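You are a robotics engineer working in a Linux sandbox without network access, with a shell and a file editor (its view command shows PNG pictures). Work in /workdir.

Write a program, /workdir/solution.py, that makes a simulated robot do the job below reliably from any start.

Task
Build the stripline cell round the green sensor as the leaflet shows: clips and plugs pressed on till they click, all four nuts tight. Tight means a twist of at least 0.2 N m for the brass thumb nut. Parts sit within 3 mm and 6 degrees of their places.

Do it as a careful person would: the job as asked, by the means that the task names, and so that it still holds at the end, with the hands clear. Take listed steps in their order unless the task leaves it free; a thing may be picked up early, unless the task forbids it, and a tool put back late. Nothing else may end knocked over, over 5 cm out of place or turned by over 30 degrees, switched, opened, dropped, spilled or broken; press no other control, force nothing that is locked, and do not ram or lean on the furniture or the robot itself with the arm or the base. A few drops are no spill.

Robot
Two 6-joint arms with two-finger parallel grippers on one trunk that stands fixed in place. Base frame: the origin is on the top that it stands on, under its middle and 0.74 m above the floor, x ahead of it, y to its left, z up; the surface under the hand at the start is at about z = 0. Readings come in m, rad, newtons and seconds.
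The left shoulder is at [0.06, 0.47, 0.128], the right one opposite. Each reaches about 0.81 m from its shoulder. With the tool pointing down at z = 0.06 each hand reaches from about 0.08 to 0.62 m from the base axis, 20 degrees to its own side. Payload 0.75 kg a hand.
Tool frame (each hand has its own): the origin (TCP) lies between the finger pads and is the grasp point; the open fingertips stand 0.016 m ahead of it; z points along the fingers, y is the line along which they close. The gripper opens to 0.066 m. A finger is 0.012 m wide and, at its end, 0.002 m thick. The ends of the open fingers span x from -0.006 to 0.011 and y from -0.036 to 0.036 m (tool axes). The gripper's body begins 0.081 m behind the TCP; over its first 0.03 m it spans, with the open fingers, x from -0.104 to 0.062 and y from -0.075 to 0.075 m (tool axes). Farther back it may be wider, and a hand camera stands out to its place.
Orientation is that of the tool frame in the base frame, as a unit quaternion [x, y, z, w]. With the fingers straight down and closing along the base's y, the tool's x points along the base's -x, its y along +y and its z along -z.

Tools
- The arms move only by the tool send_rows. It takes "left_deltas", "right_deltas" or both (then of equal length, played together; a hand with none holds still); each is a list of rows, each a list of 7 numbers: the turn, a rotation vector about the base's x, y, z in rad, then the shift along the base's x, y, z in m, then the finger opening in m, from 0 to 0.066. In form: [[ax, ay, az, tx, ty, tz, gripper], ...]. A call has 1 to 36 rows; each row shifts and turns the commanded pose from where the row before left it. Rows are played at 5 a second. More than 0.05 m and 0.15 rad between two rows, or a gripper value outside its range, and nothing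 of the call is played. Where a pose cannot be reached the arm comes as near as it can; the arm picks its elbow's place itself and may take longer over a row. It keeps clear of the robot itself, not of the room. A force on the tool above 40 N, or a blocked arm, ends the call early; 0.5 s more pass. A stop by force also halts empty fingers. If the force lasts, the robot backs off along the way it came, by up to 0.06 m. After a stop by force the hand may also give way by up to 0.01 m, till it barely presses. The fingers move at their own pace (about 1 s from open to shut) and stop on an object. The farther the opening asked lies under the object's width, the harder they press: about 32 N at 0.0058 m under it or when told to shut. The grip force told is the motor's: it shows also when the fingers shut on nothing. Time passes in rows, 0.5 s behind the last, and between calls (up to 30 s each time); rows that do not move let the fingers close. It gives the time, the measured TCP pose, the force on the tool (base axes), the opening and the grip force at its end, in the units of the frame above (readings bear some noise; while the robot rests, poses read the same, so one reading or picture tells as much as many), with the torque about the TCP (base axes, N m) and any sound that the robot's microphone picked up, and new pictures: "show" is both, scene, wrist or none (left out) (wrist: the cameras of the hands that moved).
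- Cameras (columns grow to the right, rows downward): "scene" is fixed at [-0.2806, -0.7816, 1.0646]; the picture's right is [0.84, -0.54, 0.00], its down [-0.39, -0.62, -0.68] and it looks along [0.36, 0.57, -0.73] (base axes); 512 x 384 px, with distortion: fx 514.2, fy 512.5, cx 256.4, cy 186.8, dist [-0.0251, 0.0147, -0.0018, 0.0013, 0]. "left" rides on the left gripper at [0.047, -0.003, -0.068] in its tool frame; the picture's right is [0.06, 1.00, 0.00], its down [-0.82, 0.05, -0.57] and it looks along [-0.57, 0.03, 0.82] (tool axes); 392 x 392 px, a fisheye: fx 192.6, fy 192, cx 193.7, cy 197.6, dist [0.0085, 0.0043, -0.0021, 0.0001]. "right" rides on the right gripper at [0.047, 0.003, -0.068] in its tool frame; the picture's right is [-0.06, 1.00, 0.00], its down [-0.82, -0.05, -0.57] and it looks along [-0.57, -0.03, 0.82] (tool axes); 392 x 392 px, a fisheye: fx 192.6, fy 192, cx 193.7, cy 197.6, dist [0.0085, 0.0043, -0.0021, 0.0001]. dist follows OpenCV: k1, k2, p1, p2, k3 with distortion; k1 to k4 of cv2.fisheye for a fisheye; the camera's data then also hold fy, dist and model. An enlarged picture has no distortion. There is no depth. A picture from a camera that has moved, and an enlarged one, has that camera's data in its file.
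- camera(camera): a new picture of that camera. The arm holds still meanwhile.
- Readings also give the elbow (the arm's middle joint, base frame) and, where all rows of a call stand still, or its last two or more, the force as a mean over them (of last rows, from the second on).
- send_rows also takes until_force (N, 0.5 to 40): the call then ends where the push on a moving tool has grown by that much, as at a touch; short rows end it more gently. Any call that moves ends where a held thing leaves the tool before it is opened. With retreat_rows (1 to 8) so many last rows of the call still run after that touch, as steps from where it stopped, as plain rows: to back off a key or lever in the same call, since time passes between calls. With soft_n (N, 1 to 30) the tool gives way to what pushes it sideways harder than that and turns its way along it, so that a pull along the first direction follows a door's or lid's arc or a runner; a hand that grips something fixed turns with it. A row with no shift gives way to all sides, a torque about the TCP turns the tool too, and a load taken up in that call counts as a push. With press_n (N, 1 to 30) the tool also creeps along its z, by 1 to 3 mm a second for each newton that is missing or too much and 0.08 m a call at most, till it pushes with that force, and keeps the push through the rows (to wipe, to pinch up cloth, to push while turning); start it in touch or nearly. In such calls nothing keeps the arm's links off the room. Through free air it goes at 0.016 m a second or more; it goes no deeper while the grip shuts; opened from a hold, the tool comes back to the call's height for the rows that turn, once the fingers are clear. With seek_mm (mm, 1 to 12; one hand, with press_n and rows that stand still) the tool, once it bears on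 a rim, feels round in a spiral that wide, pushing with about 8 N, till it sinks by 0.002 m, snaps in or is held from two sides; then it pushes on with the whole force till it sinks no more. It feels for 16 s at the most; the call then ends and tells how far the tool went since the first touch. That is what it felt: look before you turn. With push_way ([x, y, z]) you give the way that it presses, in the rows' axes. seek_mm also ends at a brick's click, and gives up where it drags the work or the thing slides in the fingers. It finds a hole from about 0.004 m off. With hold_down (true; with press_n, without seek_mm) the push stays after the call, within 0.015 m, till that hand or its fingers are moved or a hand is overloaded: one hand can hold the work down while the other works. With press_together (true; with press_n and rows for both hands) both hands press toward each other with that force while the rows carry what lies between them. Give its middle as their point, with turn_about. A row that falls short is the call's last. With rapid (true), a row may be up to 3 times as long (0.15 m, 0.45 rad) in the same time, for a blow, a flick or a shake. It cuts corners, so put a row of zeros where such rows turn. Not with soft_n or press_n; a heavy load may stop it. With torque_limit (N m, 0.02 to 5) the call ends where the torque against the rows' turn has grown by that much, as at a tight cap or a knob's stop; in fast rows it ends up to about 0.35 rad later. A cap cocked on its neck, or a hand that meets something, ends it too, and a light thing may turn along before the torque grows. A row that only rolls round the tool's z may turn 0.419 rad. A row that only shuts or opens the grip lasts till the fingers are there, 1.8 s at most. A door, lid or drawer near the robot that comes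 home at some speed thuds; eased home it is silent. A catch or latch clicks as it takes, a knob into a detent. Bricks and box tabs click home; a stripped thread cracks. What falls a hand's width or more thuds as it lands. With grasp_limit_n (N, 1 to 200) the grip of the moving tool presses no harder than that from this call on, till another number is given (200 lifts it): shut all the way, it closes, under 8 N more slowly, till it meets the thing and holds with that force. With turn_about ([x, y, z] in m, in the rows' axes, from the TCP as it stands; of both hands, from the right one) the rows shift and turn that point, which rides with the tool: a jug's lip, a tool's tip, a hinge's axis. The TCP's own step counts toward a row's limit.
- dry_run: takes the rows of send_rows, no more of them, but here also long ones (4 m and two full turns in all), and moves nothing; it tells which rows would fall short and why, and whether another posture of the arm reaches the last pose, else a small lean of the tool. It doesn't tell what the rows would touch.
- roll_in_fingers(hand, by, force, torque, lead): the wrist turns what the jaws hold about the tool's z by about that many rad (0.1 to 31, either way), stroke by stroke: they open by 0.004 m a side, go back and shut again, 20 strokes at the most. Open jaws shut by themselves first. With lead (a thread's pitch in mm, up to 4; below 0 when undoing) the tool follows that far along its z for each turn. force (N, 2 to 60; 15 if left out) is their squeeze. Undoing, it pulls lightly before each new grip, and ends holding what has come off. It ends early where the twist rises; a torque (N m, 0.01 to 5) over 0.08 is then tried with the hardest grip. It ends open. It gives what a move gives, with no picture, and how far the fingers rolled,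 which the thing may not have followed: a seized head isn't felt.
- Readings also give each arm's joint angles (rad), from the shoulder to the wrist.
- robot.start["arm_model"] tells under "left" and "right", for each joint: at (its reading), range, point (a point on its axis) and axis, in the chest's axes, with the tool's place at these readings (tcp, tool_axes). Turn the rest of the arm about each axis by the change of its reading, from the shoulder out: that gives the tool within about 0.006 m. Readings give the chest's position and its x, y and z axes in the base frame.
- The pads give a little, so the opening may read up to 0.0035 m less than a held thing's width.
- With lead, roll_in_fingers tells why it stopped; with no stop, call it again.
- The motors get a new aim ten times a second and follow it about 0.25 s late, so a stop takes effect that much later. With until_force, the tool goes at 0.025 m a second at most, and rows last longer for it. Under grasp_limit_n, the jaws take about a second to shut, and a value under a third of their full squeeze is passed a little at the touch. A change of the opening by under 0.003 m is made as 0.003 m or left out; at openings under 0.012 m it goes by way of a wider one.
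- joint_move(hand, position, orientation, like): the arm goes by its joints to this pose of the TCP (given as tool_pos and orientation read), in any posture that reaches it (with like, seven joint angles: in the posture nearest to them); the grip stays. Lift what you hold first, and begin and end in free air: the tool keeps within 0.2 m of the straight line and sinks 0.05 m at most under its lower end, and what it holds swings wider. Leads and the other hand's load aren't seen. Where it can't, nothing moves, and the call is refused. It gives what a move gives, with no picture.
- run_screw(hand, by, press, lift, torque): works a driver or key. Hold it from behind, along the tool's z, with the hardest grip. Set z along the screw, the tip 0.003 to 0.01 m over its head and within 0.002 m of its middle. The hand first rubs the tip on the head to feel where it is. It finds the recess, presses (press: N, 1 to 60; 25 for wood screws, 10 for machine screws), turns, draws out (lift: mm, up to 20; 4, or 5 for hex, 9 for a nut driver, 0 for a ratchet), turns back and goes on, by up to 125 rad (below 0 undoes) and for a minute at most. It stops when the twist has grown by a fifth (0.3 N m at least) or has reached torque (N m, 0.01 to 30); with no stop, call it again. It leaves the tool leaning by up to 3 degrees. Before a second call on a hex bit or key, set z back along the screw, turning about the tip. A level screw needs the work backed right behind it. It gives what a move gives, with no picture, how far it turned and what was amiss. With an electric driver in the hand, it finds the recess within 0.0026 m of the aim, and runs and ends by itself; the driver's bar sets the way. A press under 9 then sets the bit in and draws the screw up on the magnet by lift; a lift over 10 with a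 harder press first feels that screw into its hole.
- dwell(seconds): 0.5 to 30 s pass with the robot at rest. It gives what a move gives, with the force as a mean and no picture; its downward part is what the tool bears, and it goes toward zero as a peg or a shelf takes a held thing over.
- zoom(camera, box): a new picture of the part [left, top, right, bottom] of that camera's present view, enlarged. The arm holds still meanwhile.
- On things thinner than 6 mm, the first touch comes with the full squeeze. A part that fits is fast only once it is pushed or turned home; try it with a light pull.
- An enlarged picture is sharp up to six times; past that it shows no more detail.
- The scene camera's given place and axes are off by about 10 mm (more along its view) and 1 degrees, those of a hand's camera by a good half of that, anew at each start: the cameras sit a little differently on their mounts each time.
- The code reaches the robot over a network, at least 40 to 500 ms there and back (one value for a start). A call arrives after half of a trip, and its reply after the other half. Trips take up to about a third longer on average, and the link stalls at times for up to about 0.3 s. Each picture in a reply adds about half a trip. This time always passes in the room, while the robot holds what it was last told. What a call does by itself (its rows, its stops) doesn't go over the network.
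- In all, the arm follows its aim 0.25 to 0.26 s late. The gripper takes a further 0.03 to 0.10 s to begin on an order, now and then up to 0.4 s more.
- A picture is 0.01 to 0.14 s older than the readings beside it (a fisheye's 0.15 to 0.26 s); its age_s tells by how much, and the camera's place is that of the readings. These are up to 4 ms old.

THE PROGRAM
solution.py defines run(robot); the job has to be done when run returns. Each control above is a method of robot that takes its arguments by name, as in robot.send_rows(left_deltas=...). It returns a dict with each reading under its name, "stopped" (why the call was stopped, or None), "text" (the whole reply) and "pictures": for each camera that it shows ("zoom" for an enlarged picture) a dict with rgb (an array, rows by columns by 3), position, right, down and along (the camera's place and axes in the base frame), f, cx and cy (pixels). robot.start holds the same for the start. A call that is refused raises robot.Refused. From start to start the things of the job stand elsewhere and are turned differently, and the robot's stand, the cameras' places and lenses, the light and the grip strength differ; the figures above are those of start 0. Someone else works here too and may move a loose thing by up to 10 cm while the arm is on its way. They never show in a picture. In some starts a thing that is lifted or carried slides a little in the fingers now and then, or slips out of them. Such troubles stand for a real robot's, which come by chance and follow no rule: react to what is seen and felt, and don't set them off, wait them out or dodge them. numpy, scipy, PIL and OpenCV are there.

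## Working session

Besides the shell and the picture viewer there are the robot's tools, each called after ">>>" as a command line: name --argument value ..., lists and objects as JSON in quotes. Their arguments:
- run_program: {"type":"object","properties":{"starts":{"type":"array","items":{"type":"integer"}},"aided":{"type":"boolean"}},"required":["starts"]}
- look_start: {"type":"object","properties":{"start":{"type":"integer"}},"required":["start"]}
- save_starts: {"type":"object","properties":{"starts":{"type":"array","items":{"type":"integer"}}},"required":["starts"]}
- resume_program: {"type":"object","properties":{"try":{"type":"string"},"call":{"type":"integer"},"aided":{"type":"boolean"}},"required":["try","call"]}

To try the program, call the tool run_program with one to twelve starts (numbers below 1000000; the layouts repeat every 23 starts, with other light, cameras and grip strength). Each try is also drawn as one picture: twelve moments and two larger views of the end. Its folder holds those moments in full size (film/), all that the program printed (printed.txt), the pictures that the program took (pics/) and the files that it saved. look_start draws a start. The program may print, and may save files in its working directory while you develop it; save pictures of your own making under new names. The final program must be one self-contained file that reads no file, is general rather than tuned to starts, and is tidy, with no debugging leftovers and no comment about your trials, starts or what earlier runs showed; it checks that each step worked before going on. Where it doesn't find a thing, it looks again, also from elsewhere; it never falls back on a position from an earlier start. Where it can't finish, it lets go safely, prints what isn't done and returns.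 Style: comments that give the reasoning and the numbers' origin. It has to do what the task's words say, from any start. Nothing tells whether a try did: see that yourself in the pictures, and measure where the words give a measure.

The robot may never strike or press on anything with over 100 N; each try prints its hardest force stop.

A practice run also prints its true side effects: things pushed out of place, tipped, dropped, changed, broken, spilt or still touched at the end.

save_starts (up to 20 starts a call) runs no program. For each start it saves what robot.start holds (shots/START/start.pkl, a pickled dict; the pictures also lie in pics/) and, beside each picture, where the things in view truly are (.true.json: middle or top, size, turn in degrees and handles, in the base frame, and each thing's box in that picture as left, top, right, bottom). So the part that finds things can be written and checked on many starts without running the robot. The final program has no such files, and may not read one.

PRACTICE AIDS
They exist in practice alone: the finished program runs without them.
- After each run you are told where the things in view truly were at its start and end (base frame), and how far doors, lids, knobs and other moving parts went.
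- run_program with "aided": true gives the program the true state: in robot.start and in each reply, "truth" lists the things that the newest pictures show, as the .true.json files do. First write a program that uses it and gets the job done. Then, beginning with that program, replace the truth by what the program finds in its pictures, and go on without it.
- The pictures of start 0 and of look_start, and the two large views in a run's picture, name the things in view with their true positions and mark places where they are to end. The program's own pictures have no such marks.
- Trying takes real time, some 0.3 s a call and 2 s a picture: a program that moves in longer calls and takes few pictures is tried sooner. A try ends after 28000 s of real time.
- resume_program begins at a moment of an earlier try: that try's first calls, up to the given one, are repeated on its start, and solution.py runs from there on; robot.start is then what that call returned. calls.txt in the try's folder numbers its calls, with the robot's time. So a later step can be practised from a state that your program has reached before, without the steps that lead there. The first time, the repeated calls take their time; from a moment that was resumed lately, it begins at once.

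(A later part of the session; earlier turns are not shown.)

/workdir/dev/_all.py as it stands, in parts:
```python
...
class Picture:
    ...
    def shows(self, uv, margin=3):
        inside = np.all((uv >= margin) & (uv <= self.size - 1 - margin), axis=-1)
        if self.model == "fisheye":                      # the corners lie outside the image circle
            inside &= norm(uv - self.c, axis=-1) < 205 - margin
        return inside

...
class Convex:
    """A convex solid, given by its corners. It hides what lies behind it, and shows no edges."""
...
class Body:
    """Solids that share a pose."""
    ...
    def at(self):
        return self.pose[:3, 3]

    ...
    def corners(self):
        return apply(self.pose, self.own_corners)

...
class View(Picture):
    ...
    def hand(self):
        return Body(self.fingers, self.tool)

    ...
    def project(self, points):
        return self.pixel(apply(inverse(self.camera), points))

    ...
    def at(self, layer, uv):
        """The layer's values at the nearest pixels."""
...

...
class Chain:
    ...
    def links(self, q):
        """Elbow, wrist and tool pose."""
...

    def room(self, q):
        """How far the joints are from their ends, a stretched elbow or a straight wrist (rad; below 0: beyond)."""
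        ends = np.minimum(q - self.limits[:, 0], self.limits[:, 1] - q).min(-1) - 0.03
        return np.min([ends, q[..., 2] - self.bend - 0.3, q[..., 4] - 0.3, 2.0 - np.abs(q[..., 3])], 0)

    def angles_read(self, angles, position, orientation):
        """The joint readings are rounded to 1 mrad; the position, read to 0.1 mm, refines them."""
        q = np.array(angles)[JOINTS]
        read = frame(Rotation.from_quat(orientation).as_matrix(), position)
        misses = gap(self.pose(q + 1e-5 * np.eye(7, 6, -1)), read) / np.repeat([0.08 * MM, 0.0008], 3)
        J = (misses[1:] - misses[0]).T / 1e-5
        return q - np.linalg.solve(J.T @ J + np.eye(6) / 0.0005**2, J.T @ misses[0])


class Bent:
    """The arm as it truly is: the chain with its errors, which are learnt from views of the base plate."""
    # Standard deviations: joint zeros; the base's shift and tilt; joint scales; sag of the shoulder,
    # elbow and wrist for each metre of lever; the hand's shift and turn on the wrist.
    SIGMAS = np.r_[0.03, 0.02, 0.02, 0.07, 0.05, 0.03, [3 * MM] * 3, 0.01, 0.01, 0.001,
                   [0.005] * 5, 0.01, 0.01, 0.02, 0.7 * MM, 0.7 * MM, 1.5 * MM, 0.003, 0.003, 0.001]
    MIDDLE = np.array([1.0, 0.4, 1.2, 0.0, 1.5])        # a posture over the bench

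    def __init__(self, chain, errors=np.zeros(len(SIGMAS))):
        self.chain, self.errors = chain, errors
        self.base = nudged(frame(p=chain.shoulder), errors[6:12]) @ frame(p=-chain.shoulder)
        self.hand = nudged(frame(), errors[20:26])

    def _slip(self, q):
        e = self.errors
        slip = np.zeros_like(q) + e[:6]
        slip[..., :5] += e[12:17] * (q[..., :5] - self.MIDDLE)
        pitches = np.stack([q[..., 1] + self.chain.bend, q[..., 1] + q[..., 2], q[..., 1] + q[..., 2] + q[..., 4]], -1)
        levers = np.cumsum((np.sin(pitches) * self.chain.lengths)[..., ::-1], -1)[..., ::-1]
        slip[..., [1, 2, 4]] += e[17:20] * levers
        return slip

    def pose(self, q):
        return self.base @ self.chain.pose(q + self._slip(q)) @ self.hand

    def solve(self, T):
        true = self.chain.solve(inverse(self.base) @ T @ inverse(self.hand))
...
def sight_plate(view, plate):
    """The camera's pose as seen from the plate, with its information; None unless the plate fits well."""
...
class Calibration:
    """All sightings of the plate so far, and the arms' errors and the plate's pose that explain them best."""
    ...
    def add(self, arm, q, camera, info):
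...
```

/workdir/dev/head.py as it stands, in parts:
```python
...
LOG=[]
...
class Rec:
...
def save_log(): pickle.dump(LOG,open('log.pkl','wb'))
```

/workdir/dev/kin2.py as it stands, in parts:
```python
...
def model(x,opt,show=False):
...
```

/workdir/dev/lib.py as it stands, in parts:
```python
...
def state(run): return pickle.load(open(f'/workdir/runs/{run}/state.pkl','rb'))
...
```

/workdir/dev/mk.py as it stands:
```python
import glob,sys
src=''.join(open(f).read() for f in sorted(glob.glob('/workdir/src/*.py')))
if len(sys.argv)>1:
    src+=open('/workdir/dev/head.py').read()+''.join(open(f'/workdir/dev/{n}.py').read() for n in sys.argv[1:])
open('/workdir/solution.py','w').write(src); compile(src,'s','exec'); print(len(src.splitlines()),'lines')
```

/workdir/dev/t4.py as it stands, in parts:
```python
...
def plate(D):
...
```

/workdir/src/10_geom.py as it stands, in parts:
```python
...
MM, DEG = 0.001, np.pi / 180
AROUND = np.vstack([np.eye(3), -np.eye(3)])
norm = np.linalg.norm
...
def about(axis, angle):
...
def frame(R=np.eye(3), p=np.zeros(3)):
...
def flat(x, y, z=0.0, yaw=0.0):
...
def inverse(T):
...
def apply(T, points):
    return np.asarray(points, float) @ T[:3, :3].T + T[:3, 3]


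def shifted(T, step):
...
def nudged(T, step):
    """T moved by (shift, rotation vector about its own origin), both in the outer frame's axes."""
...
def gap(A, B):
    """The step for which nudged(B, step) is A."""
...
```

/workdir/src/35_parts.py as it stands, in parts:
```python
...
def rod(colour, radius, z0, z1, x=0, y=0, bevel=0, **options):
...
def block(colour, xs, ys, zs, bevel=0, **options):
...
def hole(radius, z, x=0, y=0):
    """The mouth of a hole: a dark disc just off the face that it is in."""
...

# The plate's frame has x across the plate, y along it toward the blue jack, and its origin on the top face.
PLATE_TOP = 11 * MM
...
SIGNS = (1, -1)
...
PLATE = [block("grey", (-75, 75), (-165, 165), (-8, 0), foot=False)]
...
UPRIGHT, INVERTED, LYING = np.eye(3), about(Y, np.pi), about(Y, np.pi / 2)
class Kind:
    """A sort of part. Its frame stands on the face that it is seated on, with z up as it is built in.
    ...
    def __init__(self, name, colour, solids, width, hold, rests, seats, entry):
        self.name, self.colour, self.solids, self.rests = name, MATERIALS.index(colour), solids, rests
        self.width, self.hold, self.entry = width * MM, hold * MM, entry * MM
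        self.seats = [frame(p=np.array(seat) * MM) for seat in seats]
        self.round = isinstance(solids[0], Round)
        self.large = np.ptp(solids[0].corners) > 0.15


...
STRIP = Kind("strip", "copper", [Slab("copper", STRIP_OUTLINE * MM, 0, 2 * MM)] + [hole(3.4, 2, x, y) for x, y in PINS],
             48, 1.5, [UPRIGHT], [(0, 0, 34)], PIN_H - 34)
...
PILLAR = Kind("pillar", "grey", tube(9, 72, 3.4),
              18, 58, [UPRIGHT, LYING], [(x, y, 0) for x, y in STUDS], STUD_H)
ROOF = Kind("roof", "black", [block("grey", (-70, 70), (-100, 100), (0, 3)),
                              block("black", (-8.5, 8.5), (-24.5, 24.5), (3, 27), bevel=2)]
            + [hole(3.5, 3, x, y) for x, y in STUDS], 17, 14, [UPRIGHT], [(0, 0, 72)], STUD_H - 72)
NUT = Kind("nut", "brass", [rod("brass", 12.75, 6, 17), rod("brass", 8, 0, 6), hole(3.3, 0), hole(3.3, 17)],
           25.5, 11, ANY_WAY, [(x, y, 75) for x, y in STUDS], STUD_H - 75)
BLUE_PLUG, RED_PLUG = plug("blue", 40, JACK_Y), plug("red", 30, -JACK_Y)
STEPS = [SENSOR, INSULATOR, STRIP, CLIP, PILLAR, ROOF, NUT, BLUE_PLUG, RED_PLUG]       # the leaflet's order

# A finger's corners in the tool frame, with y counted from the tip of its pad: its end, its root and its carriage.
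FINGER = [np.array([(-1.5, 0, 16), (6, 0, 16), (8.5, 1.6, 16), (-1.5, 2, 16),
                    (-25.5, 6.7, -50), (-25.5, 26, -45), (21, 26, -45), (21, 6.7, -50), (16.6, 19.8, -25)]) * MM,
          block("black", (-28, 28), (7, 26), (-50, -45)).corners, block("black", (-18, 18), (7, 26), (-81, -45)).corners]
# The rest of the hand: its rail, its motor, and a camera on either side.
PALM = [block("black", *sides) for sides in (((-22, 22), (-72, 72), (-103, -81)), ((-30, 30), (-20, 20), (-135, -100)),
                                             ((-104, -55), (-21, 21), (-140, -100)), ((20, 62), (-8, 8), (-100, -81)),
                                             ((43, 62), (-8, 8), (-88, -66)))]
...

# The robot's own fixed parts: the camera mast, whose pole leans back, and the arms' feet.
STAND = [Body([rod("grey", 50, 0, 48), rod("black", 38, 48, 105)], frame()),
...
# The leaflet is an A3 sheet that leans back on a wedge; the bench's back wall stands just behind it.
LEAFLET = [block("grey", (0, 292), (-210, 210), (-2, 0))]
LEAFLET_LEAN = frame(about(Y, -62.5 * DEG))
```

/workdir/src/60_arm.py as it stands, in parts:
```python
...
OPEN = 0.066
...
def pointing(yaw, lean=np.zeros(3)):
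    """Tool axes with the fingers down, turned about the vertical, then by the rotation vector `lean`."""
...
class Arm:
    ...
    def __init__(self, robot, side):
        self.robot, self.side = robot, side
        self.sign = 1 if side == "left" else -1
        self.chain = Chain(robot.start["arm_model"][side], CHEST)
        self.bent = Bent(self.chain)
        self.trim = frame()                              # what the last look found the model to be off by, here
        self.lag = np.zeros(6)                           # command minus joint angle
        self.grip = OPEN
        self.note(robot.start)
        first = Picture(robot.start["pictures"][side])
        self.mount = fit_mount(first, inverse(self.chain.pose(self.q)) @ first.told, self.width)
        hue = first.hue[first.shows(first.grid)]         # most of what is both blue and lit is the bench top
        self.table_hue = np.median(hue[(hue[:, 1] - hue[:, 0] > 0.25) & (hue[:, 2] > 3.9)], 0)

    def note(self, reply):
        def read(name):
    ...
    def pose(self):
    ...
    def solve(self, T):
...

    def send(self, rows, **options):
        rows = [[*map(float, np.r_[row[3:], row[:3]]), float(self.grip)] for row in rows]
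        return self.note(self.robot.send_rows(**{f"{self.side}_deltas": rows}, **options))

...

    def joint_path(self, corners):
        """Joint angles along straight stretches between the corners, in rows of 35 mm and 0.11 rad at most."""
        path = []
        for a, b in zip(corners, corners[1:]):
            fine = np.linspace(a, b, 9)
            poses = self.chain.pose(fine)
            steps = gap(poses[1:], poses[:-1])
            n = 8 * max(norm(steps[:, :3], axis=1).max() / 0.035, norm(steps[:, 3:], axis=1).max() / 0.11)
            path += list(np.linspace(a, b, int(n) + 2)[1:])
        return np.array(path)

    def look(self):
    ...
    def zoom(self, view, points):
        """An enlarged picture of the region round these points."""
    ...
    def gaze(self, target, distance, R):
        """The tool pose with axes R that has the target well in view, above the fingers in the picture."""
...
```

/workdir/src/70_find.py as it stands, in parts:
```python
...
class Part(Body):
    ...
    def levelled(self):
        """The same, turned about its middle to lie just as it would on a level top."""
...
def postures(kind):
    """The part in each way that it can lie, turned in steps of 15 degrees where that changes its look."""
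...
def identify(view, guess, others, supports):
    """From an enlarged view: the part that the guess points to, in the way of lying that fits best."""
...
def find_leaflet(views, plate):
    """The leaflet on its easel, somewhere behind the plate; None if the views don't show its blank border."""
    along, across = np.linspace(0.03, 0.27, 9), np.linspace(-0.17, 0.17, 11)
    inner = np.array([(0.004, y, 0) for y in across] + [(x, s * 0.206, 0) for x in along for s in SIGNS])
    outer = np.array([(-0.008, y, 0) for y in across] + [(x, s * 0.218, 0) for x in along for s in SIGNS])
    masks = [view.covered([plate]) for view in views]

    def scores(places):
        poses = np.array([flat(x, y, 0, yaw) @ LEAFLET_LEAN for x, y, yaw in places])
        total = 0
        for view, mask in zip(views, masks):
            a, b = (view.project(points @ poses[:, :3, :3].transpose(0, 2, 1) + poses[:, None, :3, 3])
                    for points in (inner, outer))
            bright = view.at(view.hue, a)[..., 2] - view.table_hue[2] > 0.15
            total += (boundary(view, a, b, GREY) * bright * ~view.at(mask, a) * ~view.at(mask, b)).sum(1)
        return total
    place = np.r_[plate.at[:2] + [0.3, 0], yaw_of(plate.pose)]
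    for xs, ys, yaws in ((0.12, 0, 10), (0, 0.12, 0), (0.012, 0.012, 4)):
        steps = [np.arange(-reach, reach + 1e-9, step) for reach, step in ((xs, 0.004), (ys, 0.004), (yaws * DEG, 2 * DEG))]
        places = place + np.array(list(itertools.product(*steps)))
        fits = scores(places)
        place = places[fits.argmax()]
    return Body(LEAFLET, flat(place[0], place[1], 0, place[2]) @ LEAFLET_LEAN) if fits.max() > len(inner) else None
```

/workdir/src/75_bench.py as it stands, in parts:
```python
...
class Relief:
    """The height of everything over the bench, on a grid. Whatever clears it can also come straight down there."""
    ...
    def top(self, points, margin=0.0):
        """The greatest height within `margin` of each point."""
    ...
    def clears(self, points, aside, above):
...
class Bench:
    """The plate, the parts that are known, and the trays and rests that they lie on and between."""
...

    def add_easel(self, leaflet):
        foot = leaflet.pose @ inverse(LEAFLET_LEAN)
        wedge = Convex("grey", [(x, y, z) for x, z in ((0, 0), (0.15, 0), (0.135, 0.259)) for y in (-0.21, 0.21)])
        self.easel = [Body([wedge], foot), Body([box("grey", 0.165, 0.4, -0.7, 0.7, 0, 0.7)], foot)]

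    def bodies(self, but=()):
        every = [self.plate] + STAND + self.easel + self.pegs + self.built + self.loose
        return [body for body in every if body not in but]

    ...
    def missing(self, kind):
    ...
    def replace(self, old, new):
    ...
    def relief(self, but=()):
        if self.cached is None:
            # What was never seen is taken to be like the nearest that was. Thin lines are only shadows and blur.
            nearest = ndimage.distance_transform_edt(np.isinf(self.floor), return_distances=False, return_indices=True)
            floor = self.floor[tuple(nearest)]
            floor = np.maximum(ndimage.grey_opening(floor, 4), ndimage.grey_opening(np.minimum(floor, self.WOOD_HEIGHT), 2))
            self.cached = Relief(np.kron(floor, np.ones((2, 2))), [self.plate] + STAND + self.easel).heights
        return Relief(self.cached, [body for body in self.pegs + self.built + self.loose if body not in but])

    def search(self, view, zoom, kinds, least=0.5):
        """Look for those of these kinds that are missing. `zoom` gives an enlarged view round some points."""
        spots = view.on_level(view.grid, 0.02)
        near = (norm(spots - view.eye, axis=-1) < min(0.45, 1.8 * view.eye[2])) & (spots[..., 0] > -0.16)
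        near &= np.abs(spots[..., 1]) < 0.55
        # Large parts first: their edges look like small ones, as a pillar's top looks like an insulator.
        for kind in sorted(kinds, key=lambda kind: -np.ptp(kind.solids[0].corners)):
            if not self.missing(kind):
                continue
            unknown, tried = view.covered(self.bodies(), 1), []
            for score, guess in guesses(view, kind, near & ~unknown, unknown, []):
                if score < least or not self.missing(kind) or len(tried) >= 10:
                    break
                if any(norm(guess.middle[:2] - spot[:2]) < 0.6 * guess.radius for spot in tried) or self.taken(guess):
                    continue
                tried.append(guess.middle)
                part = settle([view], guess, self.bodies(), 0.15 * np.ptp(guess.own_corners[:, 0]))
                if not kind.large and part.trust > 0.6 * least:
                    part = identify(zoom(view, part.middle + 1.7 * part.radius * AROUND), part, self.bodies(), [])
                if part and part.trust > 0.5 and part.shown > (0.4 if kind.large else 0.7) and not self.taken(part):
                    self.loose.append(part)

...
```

View /workdir/tmp/a.png

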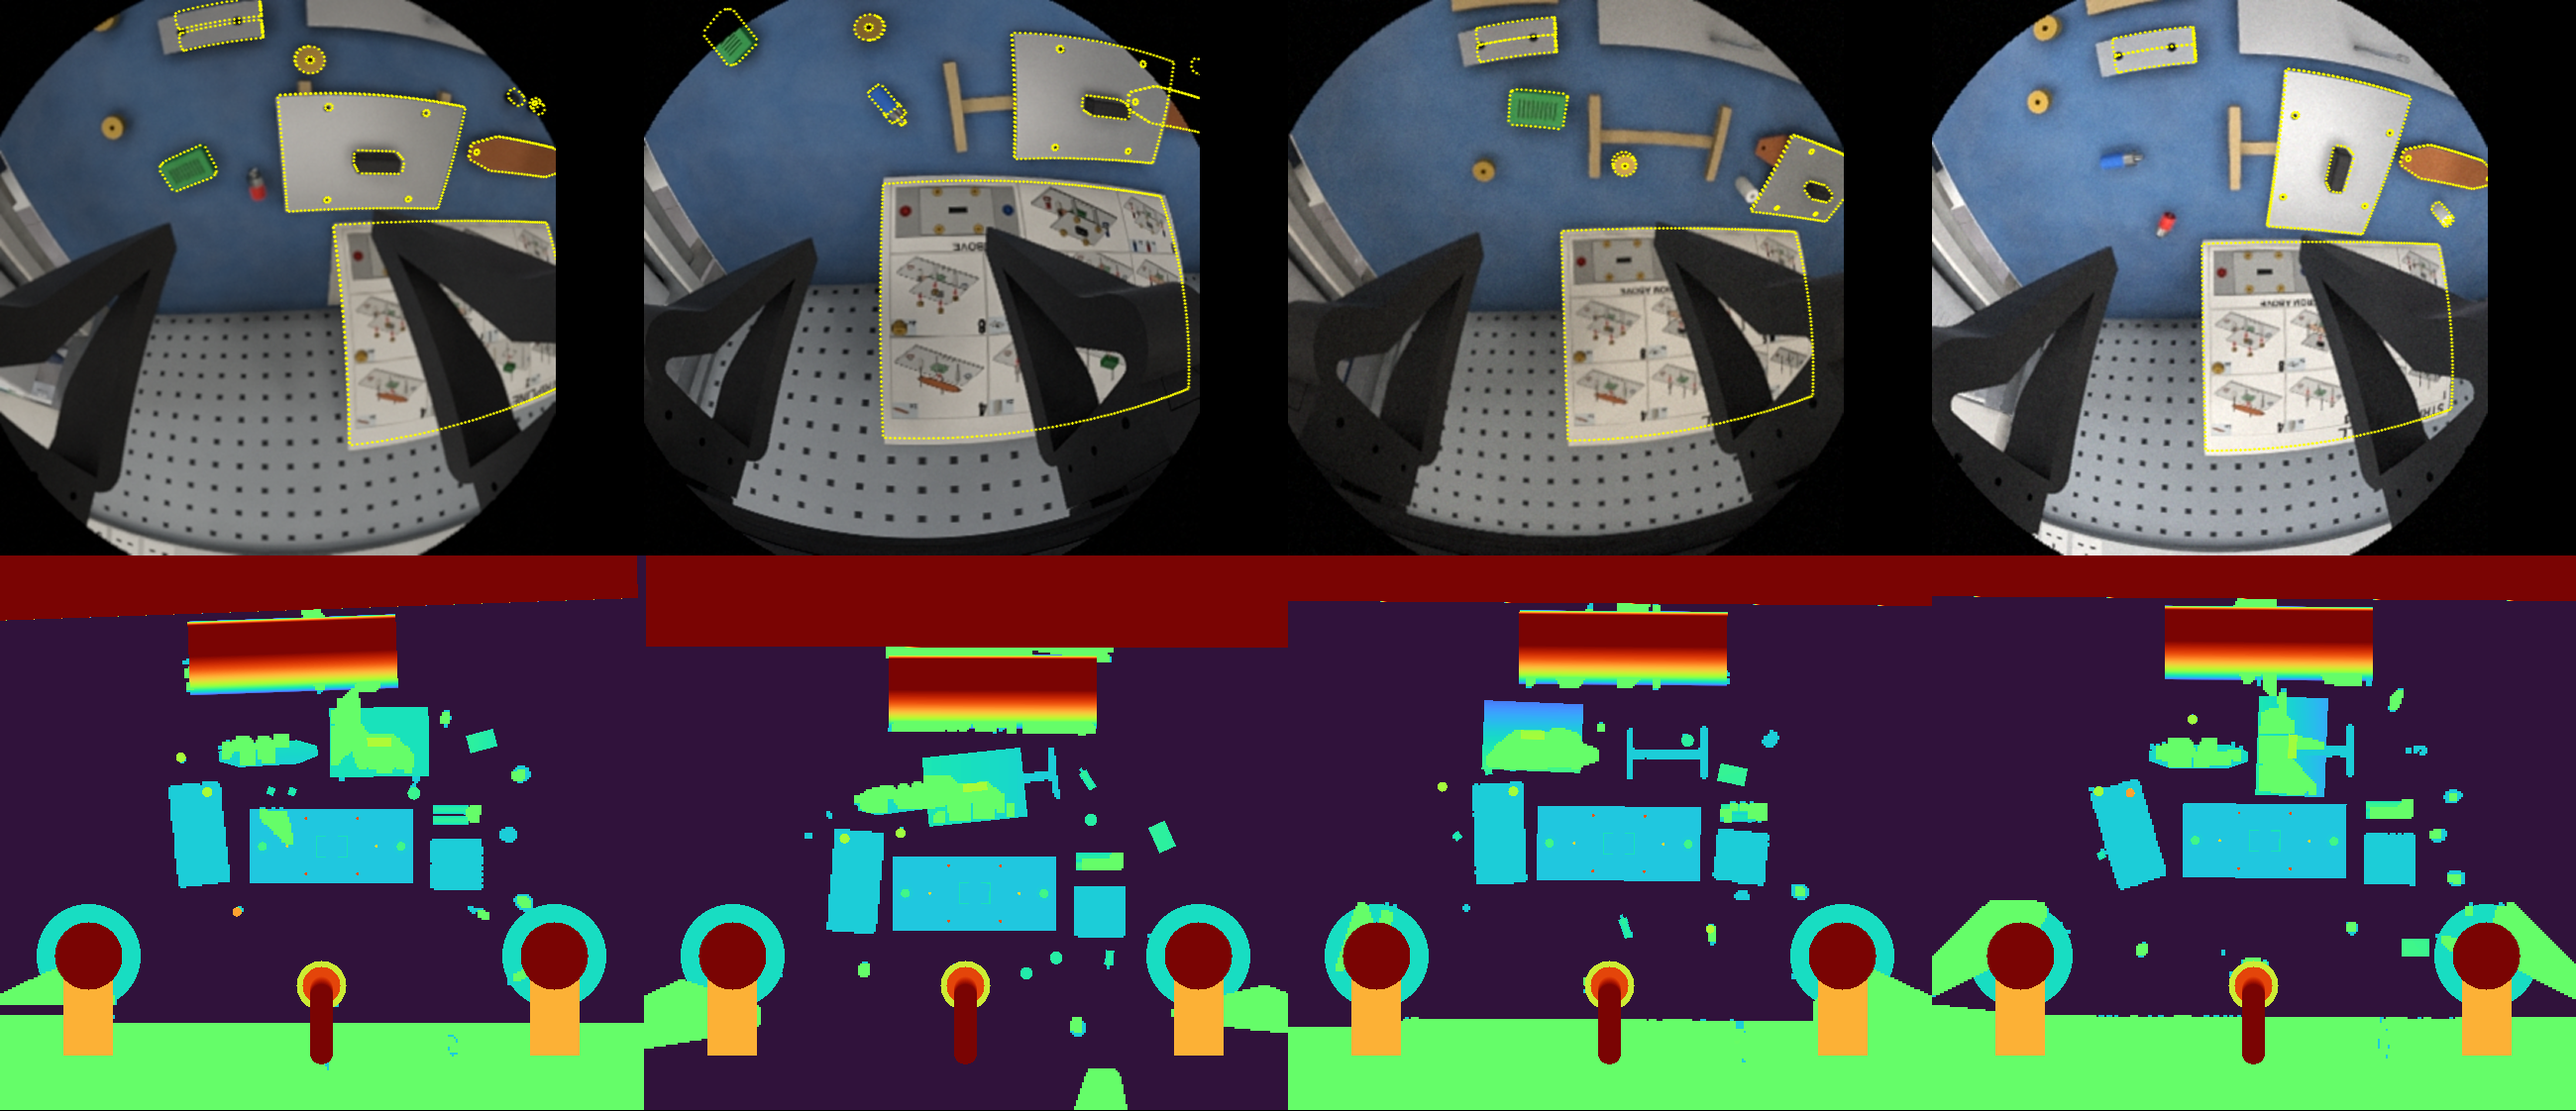

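```bash
cd /workdir; python - <<'E'
s=open('src/35_parts.py').read()
s=s.replace('''# the leaflet's order
''','''# the leaflet's order
# This grey block is no part of the cell, but unless it is known it can be taken for pillars on their sides.
HOLDER = Kind("holder", "grey", [block("grey", (-15, 15), (-40, 40), (0, 20))] + [hole(4, 20, 0, s * 19) for s in SIGNS],
              30, 0, [UPRIGHT], [(0, 0, 0)], 0)
PEG = [rod("grey", 3, 0, 28)]                            # what a pillar stands on in its rack
''')
s=s.replace('''# The robot's own fixed parts''','''def surface(solids, step):
    """Points all over the solids, about `step` apart."""
    points = []
    for solid in solids:
        for triangle in solid.corners[ConvexHull(solid.corners).simplices]:
            n = int(2 * np.ptp(triangle, axis=0).max() / step) + 1
            points.append(np.array([(a, b, n - a - b) for a in range(n + 1) for b in range(n + 1 - a)]) / n @ triangle)
    points = np.vstack(points)
    sparse = points[np.unique(points // step, axis=0, return_index=True)[1]]
    return np.vstack([sparse] + [solid.corners for solid in solids])


FINGER_POINTS = surface([Convex("black", FINGER[0])], 5 * MM)
CARRIAGE_POINTS = surface([Convex("black", corners) for corners in FINGER[1:]], 10 * MM)
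PALM_POINTS = surface(PALM, 10 * MM)


def hand_points(opening):
    """Points on the fingers, and on the rest of the hand."""
    slim, bulky = (np.vstack([(points + Y * opening / 2) * [1, s, 1] for s in SIGNS])
                   for points in (FINGER_POINTS, CARRIAGE_POINTS))
    return slim, np.vstack([bulky, PALM_POINTS])


# The robot's own fixed parts''')
s=s.replace("        self.large = np.ptp","        self.points = surface([solid for solid in solids if solid.z1 > solid.z0], 8 * MM)\n        self.large = np.ptp")
# surface() must precede the kinds
a=s.index('def surface('); b=s.index('FINGER_POINTS =')
fn=s[a:b]; s=s[:a]+s[b:]
s=s.replace("# The plate's frame has",fn+"# The plate's frame has")
open('src/35_parts.py','w').write(s)

s=open('src/10_geom.py').read()
s=s.replace('''    return np.asarray(points, float) @ T[:3, :3].T + T[:3, 3]''','''    shift = T[..., None, :3, 3] if T.ndim > 2 else T[:3, 3]
    return np.asarray(points, float) @ np.swapaxes(T[..., :3, :3], -1, -2) + shift''')
open('src/10_geom.py','w').write(s)

s=open('src/70_find.py').read()
s=s.replace('''            a, b = (view.project(points @ poses[:, :3, :3].transpose(0, 2, 1) + poses[:, None, :3, 3])
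                    for points in (inner, outer))
''','''            a, b = view.project(apply(poses, inner)), view.project(apply(poses, outer))
''')
s=s.replace("Body(LEAFLET, flat(place[0], place[1], 0, place[2]) @ LEAFLET_LEAN) if","flat(place[0], place[1], 0, place[2]) if").replace('"""The leaflet on its easel, somewhere behind the plate; None if the views don\'t show its blank border."""','"""The middle of the leaflet\'s lower edge, somewhere behind the plate; None unless its blank border shows."""')
open('src/70_find.py','w').write(s)
s=open('src/35_parts.py').read()
s=s.replace('LEAFLET = [block("grey", (0, 292), (-210, 210), (-2, 0))]\n','''EASEL = [Convex("grey", [(x, y, z) for x, z in ((-0.006, 0), (0.15, 0), (0.135, 0.265)) for y in (-0.213, 0.213)])]
WALL = [block("grey", (160, 400), (-700, 700), (0, 700))]
''')
open('src/35_parts.py','w').write(s)

s=open('src/75_bench.py').read()
a=s.index('    def add_easel'); b=s.index('    def bodies')
s=s[:a]+'''    def set_easel(self, foot):
        self.easel, self.cached = [Body(EASEL, foot), Body(WALL, foot)], None

'''+s[b:]
a=s.index('            # What was never seen'); b=s.index('            self.cached = Relief(')
s=s[:a]+'''            # Thin lines are only shadows and blur. What was never seen is taken to be like the nearest that was.
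            unseen = np.isinf(self.floor)
            floor = np.where(unseen, 0, self.floor)
            floor = np.maximum(ndimage.grey_opening(floor, 4), ndimage.grey_opening(np.minimum(floor, self.WOOD_HEIGHT), 2))
            floor = floor[tuple(ndimage.distance_transform_edt(unseen, return_distances=False, return_indices=True))]
'''+s[b:]
s=s.replace('''                if not kind.large and part.trust > 0.6 * least:
                    part = identify(zoom(view, part.middle + 1.7 * part.radius * AROUND), part, self.bodies(), [])
''','''                if not kind.large and part.trust > 0.4 * least:
                    part = identify(zoom(view, part.middle + 1.6 * part.radius * AROUND), part, self.bodies(), [])
''')
open('src/75_bench.py','w').write(s)

s=open('src/60_arm.py').read()
a=s.index('    def send('); b=s.index('    def joint_path')
s=s[:a]+'''    def room(self, q):
        """How far a posture is from what the arm can't or mustn't do (rad; below 0: beyond)."""
        room = self.chain.room(q)
        if self.side == "left":
            # A shelf stands just beside this arm's foot. When the upper arm, 0.3 m long and 0.04 m thick,
            # leans back, it has to stay over that foot.
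            outward = (0.02 - 0.3 * np.sin(q[..., 1])) * np.sin(q[..., 0])
            room = np.minimum(room, (0.065 - outward) / 0.1)
        return room

    def link_points(self, q):
        """Points along the middle of the forearm and the wrist."""
        elbow, wrist, tool = self.chain.links(q)
        palm = tool[..., :3, 3] - 0.14 * tool[..., :3, 2]
        return np.stack([elbow + s * (wrist - elbow) for s in np.linspace(0, 1, 9)] + [(wrist + palm) / 2, palm], -2)

    def send(self, rows, **options):
        rows = [[*map(float, np.r_[row[3:], row[:3]]), float(self.grip)] for row in rows]
        return self.note(self.robot.send_rows(**{f"{self.side}_deltas": rows}, **options))

    def follow(self, path, rest=1, touching=False, **options):
        """Pass through these joint angles, a row for each, and take up the play of each joint that turns back.

        In free air, a joint that ends farther than its play from the command only shows an error of the model.
        When `touching` something, that distance is pressure, and the next move has to give it back.
        """
        lag, ahead, commands = np.clip(self.lag, -self.PLAY, self.PLAY), self.q, [self.q + self.lag]
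        for q in path:
            moves = np.abs(q - ahead) > 0.0006           # about the readings' own error
            lag = np.where(moves, self.PLAY * np.sign(q - ahead), lag)
            ahead = np.where(moves, q, ahead)
            commands.append(q + lag)
        poses = self.chain.pose(np.array(commands))
        rows = list(gap(poses[1:], poses[:-1])) + [np.zeros(6)] * rest
        for i in range(0, len(rows), 36):
            reply = self.send(rows[i:i + 36], **options)
            if reply["stopped"]:                         # the robot then takes its measured pose for the command
                self.lag = np.zeros(6)
                return reply
        self.lag = commands[-1] - self.q
        if not touching:
            self.lag = np.clip(self.lag, -self.PLAY, self.PLAY)
        return reply

    def line(self, T, step=0.02, **options):
        """Go straight to T, by `step` a row."""
        start = self.pose
        way = gap(T, start)
        n = int(np.ceil(max(norm(way[:3]) / step, norm(way[3:]) / 0.1, 1)))
        return self.follow(self.solve(nudged(start, np.outer(np.arange(1, n + 1) / n, way))), **options)

    def set_grip(self, opening):
        self.grip = opening
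        return self.send([np.zeros(6)])

'''+s[b:]
open('src/60_arm.py','w').write(s)
E
cat > src/80_plan.py <<'E'


# ---------------------------------------------------------------------------------------------
# Choosing grips and ways

PAD = np.array([3, 0, 11]) * MM                          # where the pads, which toe in, bear on a part
SPINS = frame(about(Z, np.arange(24) * 15 * DEG))
HALF_TURNS = SPINS[::12]
STEEPEST = 56 * DEG                                      # farther from upright, the hand's cameras meet the bench


def lean_of(T):
    return np.arccos(np.clip(-T[..., 2, 2], -1, 1))


def grip_on(kind, tilt):
    """The tool's pose in the part's frame: closing across it, and tilted about that line from above its top."""
    across = about(Z, 0 if kind.round else np.pi / 2)
    pad = PAD * [kind is not NUT, 1, 1]                  # a nut is turned about the tool's own axis
    return frame(across @ about(Y, np.pi + tilt), Z * kind.hold) @ frame(p=-pad)


def opening_for(kind):
    return kind.width + 10 * MM


def pose_costs(arm, poses, relief, opening, rise):
    """How awkward each tool pose is, coming down from `rise` above it (inf: it can't be done)."""
    q = arm.bent.solve(np.stack([poses, shifted(poses, Z * rise)]))
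    room = arm.room(q).min(0)
    costs = np.full(len(poses), np.inf)
    chosen = np.flatnonzero((room > 0) & (lean_of(poses) < STEEPEST))
    chosen = chosen[relief.clears(arm.link_points(q[0, chosen]), 0.05, 0.04)]
    slim, bulky = (apply(poses[chosen], points) for points in hand_points(opening))
    for aside, penalty in ((2, 2.0), (4, 0.8), (8, 0.25), (14, 0)):
        clear = relief.clears(slim, aside * MM, 1 * MM) & relief.clears(bulky, (aside + 6) * MM, (4 + aside) * MM)
        chosen, slim, bulky = chosen[clear], slim[clear], bulky[clear]
        costs[chosen] = penalty
    return costs + 1.5 * lean_of(poses) ** 2 + 1.5 * np.maximum(0.25 - room, 0) + 0.04 * np.abs(q[0, :, 5] - q[0, :, 0])


class Plan:
    """An arm takes the part, spun about its own axis by `spin`, with the tool at `grip`, and brings it to `goal`."""

    def __init__(self, cost, arm, part, spin, grip, goal):
        self.cost, self.arm, self.part, self.spin, self.grip, self.goal = cost, arm, part, spin, grip, goal

    @property
    def pick(self):
        return (self.part.levelled() if self.part.kind.round else self.part).pose @ self.spin @ self.grip


def ways_to_take(arms, part, relief):
    """For each arm and tilt of the grip, the best way to take the part, as plans without a goal."""
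    kind, ways = part.kind, []
    if kind.round:
        part = part.levelled()
    spins = SPINS if kind.round and part.rest is not LYING else HALF_TURNS
    for tilt in (np.arange(-140, 141, 10) if kind.round else np.arange(-30, 31, 10)) * DEG:
        poses = part.pose @ spins @ grip_on(kind, tilt)
        if lean_of(poses).min() > STEEPEST:
            continue
        if kind is not STRIP:                            # only the strip, on its rest, can be reached round
            lowest = apply(poses, FINGER[0][:3])[..., 2].min(1)
            poses = shifted(poses, np.outer(np.maximum(part.bottom + 2.2 * MM - lowest, 0), Z))
        for arm in arms:
            costs = pose_costs(arm, poses, relief, opening_for(kind), 0.05)
            best = costs.argmin()
            if np.isfinite(costs[best]):
                ways.append(Plan(costs[best], arm, part, spins[best], inverse(part.pose @ spins[best]) @ poses[best], None))
    return sorted(ways, key=lambda way: way.cost)


def best_plan(ways, goals, relief, rise):
    """The best of these ways that also brings the part to one of the goals, or None."""
    best = None
    for way in ways:
        if best and way.cost > best.cost:
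            break
        costs = way.cost + pose_costs(way.arm, goals @ way.grip, relief, opening_for(way.part.kind), rise)
        if costs.min() < (best.cost if best else np.inf):
            best = Plan(costs.min(), way.arm, way.part, way.spin, way.grip, goals[costs.argmin()])
    return best


def route(arm, goal, relief, load):
    """Joint angles that lead to the tool pose `goal`: straight up, across and straight down. None if there are none."""
    points = np.vstack([*hand_points(max(arm.grip, arm.width)), load])
    points = points[np.unique(points // 0.008, axis=0, return_index=True)[1]]

    def clear(q, margin):
        return (arm.room(q) > -0.1) & relief.clears(apply(arm.bent.pose(q), points), margin, margin) \
            & relief.clears(arm.link_points(q), 0.04 + margin, 0.03 + margin)

    def ladder(T):
        q = arm.solve(shifted(T, np.outer(np.arange(12) * 0.02, Z)))
        return q[:1 + np.cumprod(arm.room(q[1:]) > 0).sum()]

    def detours(a, b):
        yield []
        middle = (a + b) / 2
        for radius, height in ((0.35, 0.2), (0.45, 0.2), (0.3, 0.26), (0.22, 0.18)):
            spot = arm.chain.shoulder * [1, 1, 0] + about(Z, middle[0] * arm.chain.senses[0]) @ [radius, 0, height]
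            yield [np.r_[arm.solve(frame(pointing(0), spot))[:5], middle[5]]]

    up, down = ladder(arm.pose), ladder(goal)
    for margin in (0.024, 0.014, 0.008):
        free_up, free_down = (np.flatnonzero(clear(steps, margin)) for steps in (up, down))
        paths = []
        for higher in range(0, 9, 2) if len(free_up) and len(free_down) else ():
            i, j = (free[min(higher, len(free) - 1)] for free in (free_up, free_down))
            paths += [(i, j, arm.joint_path([up[i], *via, down[j]])) for via in detours(up[i], down[j])]
        for i, j, across in sorted(paths, key=lambda path: path[0] + path[1] + len(path[2])):
            if clear(np.linspace(np.vstack([up[i], across[:-1]]), across, 3)[1:].reshape(-1, 6), margin).all():
                # The arm cuts corners, so it waits a row at each.
                return np.vstack([up[1:i + 1], up[i:i + 1][:i], across, down[:j + 1][::-1][:j and None]])
    return None
E
cat > src/85_job.py <<'E'


# ---------------------------------------------------------------------------------------------
# The job

class Trouble(Exception):
    """A step went wrong in a way that a new look and a new try may put right."""


class Worker:
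    """Both arms at the bench: getting about and looking."""

    def __init__(self, robot):
        self.robot = robot
        self.arms = [Arm(robot, side) for side in ("left", "right")]
        self.plate = Body(PLATE, flat(0.25, 0, PLATE_TOP))      # straight ahead, until it has been seen
        self.calibration = Calibration(self.arms, self.plate)
        self.bench = Bench(self.plate)
        self.parked = set()

    def travel(self, arm, goal, but=(), rest=1):
        """Bring the tool to `goal` through free air, with the other arm out of the way."""
        for other in self.arms:
            if other is not arm:
                self.park(other)
        self.parked.discard(arm)
        self.go(arm, goal, but, rest)

    def go(self, arm, goal, but=(), rest=1):
        load = apply(arm.held.pose, arm.held.kind.points) if arm.held else np.zeros((0, 3))
        arm.trim = frame()
        path = route(arm, goal, self.bench.relief(but), load)
        if path is None:
            raise Trouble(f"no free way for the {arm.side} arm")
        stopped = arm.follow(path, rest)["stopped"]
        if stopped:
            raise Trouble(f"the {arm.side} arm stopped on its way: {stopped}")

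    def park(self, arm):
        if arm not in self.parked:
            self.go(arm, frame(pointing(0), [0.38, arm.sign * 0.44, 0.24]), rest=0)
            self.parked.add(arm)

    def look_from(self, arm, tool):
        """A view from this tool pose, or None if the arm can't get there."""
        if arm.room(arm.solve(tool)) < 0:
            return None
        self.travel(arm, tool)
        return arm.look()

    def calibrate(self, arm):
        """Learn the arm's errors, and the plate's place, from views of the plate in five unlike postures."""
        def sight(spot, distance, yaw, lean):
            axes = pointing(arm.sign * yaw * DEG, np.array([arm.sign * lean[0], lean[1], 0]) * DEG)
            view = self.look_from(arm, arm.gaze(apply(self.plate.pose, spot * [1, arm.sign, 1]), distance, axes))
            found = view and sight_plate(view, self.plate)
            if found:
                self.calibration.add(arm, view.q, *found)
                self.calibration.solve(free_plate=True)
                view.tool = found[0] @ inverse(view.mount)
                views.append((view, inverse(self.plate.pose) @ view.tool))
                self.bench.set_easel(self.plate.pose @ flat(0.29, 0, -PLATE_TOP))
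            return found
        views = []
        if not any(sight(np.array([x, y, 0]), 0.28, 0, (0, 0)) for y in (0.03, 0.1, -0.04) for x in (0, -0.08, 0.08)):
            raise Trouble("the base plate is nowhere to be seen")
        for y, yaw, lean in ((0.02, -50, (-20, 0)), (0.03, 60, (-10, 15)), (0.05, 0, (-10, -25)), (0.05, -110, (0, 0))):
            sight(np.array([0, y, 0]), 0.22, yaw, lean)
        return views

    def get_bearings(self):
        """Find the plate, the easel and the large parts."""
        views = []
        for view, tool in [pair for arm in self.arms[::-1] for pair in self.calibrate(arm)]:
            view.tool = self.plate.pose @ tool
            views.append(view)
        foot = find_leaflet(views, self.plate)
        if foot is None:
            raise Trouble("the easel is not to be seen, so it could not be kept clear of")
        self.bench.set_easel(foot)
        for view in views:
            self.bench.search(view, None, [ROOF, STRIP])
        return views

    def survey(self, arm, kinds):
        """Look over this arm's half of the bench, from near the easel to behind the arm's foot."""
        front = self.bench.easel[0].at[0]
        for x, y, z, lean in ((front - 0.19, 0.22, 0.22, -15), (0.3, 0.22, 0.22, 0), (0.16, 0.19, 0.2, 20)):
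            view = self.look_from(arm, frame(pointing(0, Y * lean * DEG), [x, arm.sign * y, z]))
            if view:
                self.bench.search(view, arm.zoom, kinds)
                yield view
E
python - <<'E'
s=open('/workdir/src/60_arm.py').read()
s=s.replace("        self.grip = OPEN\n","        self.grip = OPEN\n        self.held = None                                 # the part in the fingers, with its pose in the tool frame\n")
open('/workdir/src/60_arm.py','w').write(s)
E
cat > dev/s1.py <<'E'
def run(robot):
    R=Rec(robot); W=Worker(R); calls=[]
    _id=identify
    def ident(view,guess,others,sup):
        p=_id(view,guess,others,sup); calls.append((len(LOG)-1,view.tool,view.mount,view.table_hue,guess.kind.name,guess.pose,guess.trust,[(o.kind.name,o.pose) for o in others if isinstance(o,Part)],p and (p.pose,p.trust,p.shown))); return p
    globals()['identify']=ident; t=time.time()
    try:
        V=W.get_bearings(); t1=time.time()
        for a in W.arms: V+=list(W.survey(a,STEPS+[HOLDER]))
        print('t',round(t1-t),round(time.time()-t1),LOG[-2][2].get('t'),len(calls),[(k.name,W.bench.missing(k)) for k in STEPS+[HOLDER] if W.bench.missing(k)])
    finally:
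        pickle.dump(dict(errors={a.side:a.bent.errors for a in W.arms},mount={a.side:a.mount for a in W.arms},plate=W.plate.pose,easel=W.bench.easel[0].pose,calls=calls,loose=[(p.kind.name,p.pose,p.trust) for p in W.bench.loose]),open('state.pkl','wb')); save_log()
E
python dev/mk.py s1; cd dev; cat > t10.py <<'E'
from lib import *
import time
L=load('010_start2'); 
class Sim:
    def __init__(s): s.start=L[0][2]
W=Worker(Sim()); a=W.arms[1]; t=time.time(); rel=W.bench.relief(); print(time.time()-t,[len(x) for x in hand_points(0.03)])
t=time.time(); p=route(a,frame(pointing(0),[0.38,-0.44,0.24]),rel,np.zeros((0,3))); print(time.time()-t,len(p))
W.bench.set_easel(flat(0.56,0)); rel=W.bench.relief()
t=time.time(); p=route(a,frame(pointing(1),[0.25,-0.09,0.06]),rel,np.zeros((0,3))); print(time.time()-t,a.bent.pose(p)[:,:3,3].round(3).tolist())
t=time.time(); ways=ways_to_take(W.arms,Part(PILLAR,flat(0.3,0.25,0.008)),rel); print(time.time()-t,len(ways))
for px in(0.18,0.33):
  W.plate.pose=flat(px,-0.02,PLATE_TOP); W.bench.set_easel(flat(px+0.31,0)); rel=W.bench.relief()
  for seat in PILLAR.seats:
    t=time.time(); b=best_plan(ways,W.plate.pose@seat@SPINS,rel,0.12); print(round(time.time()-t,2),b and (round(b.cost,2),b.arm.side,round(lean_of(b.pick)/DEG)), [a.room(a.solve(W.plate.pose@seat@flat(0,0,0.12)@SPINS@grip_on(NUT,0))).max().round(2) for a in W.arms])
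E
python t10.py
```

```text
1526 lines
0.025750160217285156 [582, 729]
0.07793807983398438 6
0.07697725296020508 [[0.318, -0.252, 0.24], [0.316, -0.233, 0.23], [0.312, -0.214, 0.22], [0.308, -0.195, 0.209], [0.301, -0.177, 0.199], [0.294, -0.158, 0.188], [0.285, -0.141, 0.176], [0.274, -0.123, 0.164], [0.263, -0.106, 0.152], [0.25, -0.09, 0.14], [0.25, -0.09, 0.14], [0.25, -0.09, 0.12], [0.25, -0.09, 0.1], [0.25, -0.09, 0.08], [0.25, -0.09, 0.06]]Traceback (most recent call last):
  File "/workdir/dev/t10.py", line 10, in <module>
    t=time.time(); ways=ways_to_take(W.arms,Part(PILLAR,flat(0.3,0.25,0.008)),rel); print(time.time()-t,len(ways))
                        ~~~~~~~~~~~~^^^^^^^^^^^^^^^^^^^^^^^^^^^^^^^^^^^^^^^^^^^^^^
  File "/workdir/dev/_all.py", line 1350, in ways_to_take
    costs = pose_costs(arm, poses, relief, opening_for(kind), 0.05)
  File "/workdir/dev/_all.py", line 1312, in pose_costs
    q = arm.bent.solve(np.stack([poses, shifted(poses, Z * rise)]))
  File "/workdir/dev/_all.py", line 793, in solve
    true = self.chain.solve(inverse(self.base) @ T @ inverse(self.hand))
  File "/workdir/dev/_all.py", line 748, in solve
    W = np.swapaxes(about(Z, waist) @ about(Y, second), -1, -2) @ T[..., :3, :3]
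                    ~~~~~^^^^^^^^^^
  File "/workdir/dev/_all.py", line 31, in about
    return turn(np.multiply.outer(angle, axis))
  File "/workdir/dev/_all.py", line 27, in turn
    return Rotation.from_rotvec(np.array(vector, float)).as_matrix()
           ~~~~~~~~~~~~~~~~~~~~^^^^^^^^^^^^^^^^^^^^^^^^^
  File "scipy/spatial/transform/_rotation.pyx", line 1280, in scipy.spatial.transform._rotation.Rotation.from_rotvec
ValueError: Expected `rot_vec` to have shape (3,) or (N, 3), got (2, 24, 3)
```

```bash
cd /workdir; python - <<'E'
s=open('src/10_geom.py').read()
s=s.replace("    return Rotation.from_rotvec(np.array(vector, float)).as_matrix()\n","    return Rotation.from_rotvec(np.array(vector, float).reshape(-1, 3)).as_matrix().reshape(np.shape(vector) + (3,))\n")
open('src/10_geom.py','w').write(s)
E
python dev/mk.py s1; cd dev; python t10.py | tail -9
```

```text
1526 lines
0.08891558647155762 11
0.06 (np.float64(0.25), 'left', 0) [np.float64(0.69), np.float64(0.31)]
0.02 (np.float64(0.25), 'left', 0) [np.float64(0.75), np.float64(0.54)]
0.01 (np.float64(0.66), 'left', 20) [np.float64(-0.3), np.float64(0.76)]
0.01 (np.float64(0.38), 'left', 10) [np.float64(0.16), np.float64(0.8)]
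0.05 (np.float64(0.38), 'left', 10) [np.float64(0.15), np.float64(-0.3)]
0.01 (np.float64(0.25), 'left', 0) [np.float64(0.65), np.float64(0.16)]
0.01 (np.float64(1.16), 'left', 30) [np.float64(-0.3), np.float64(0.47)]
0.01 (np.float64(0.67), 'left', 20) [np.float64(-0.3), np.float64(0.73)]
```

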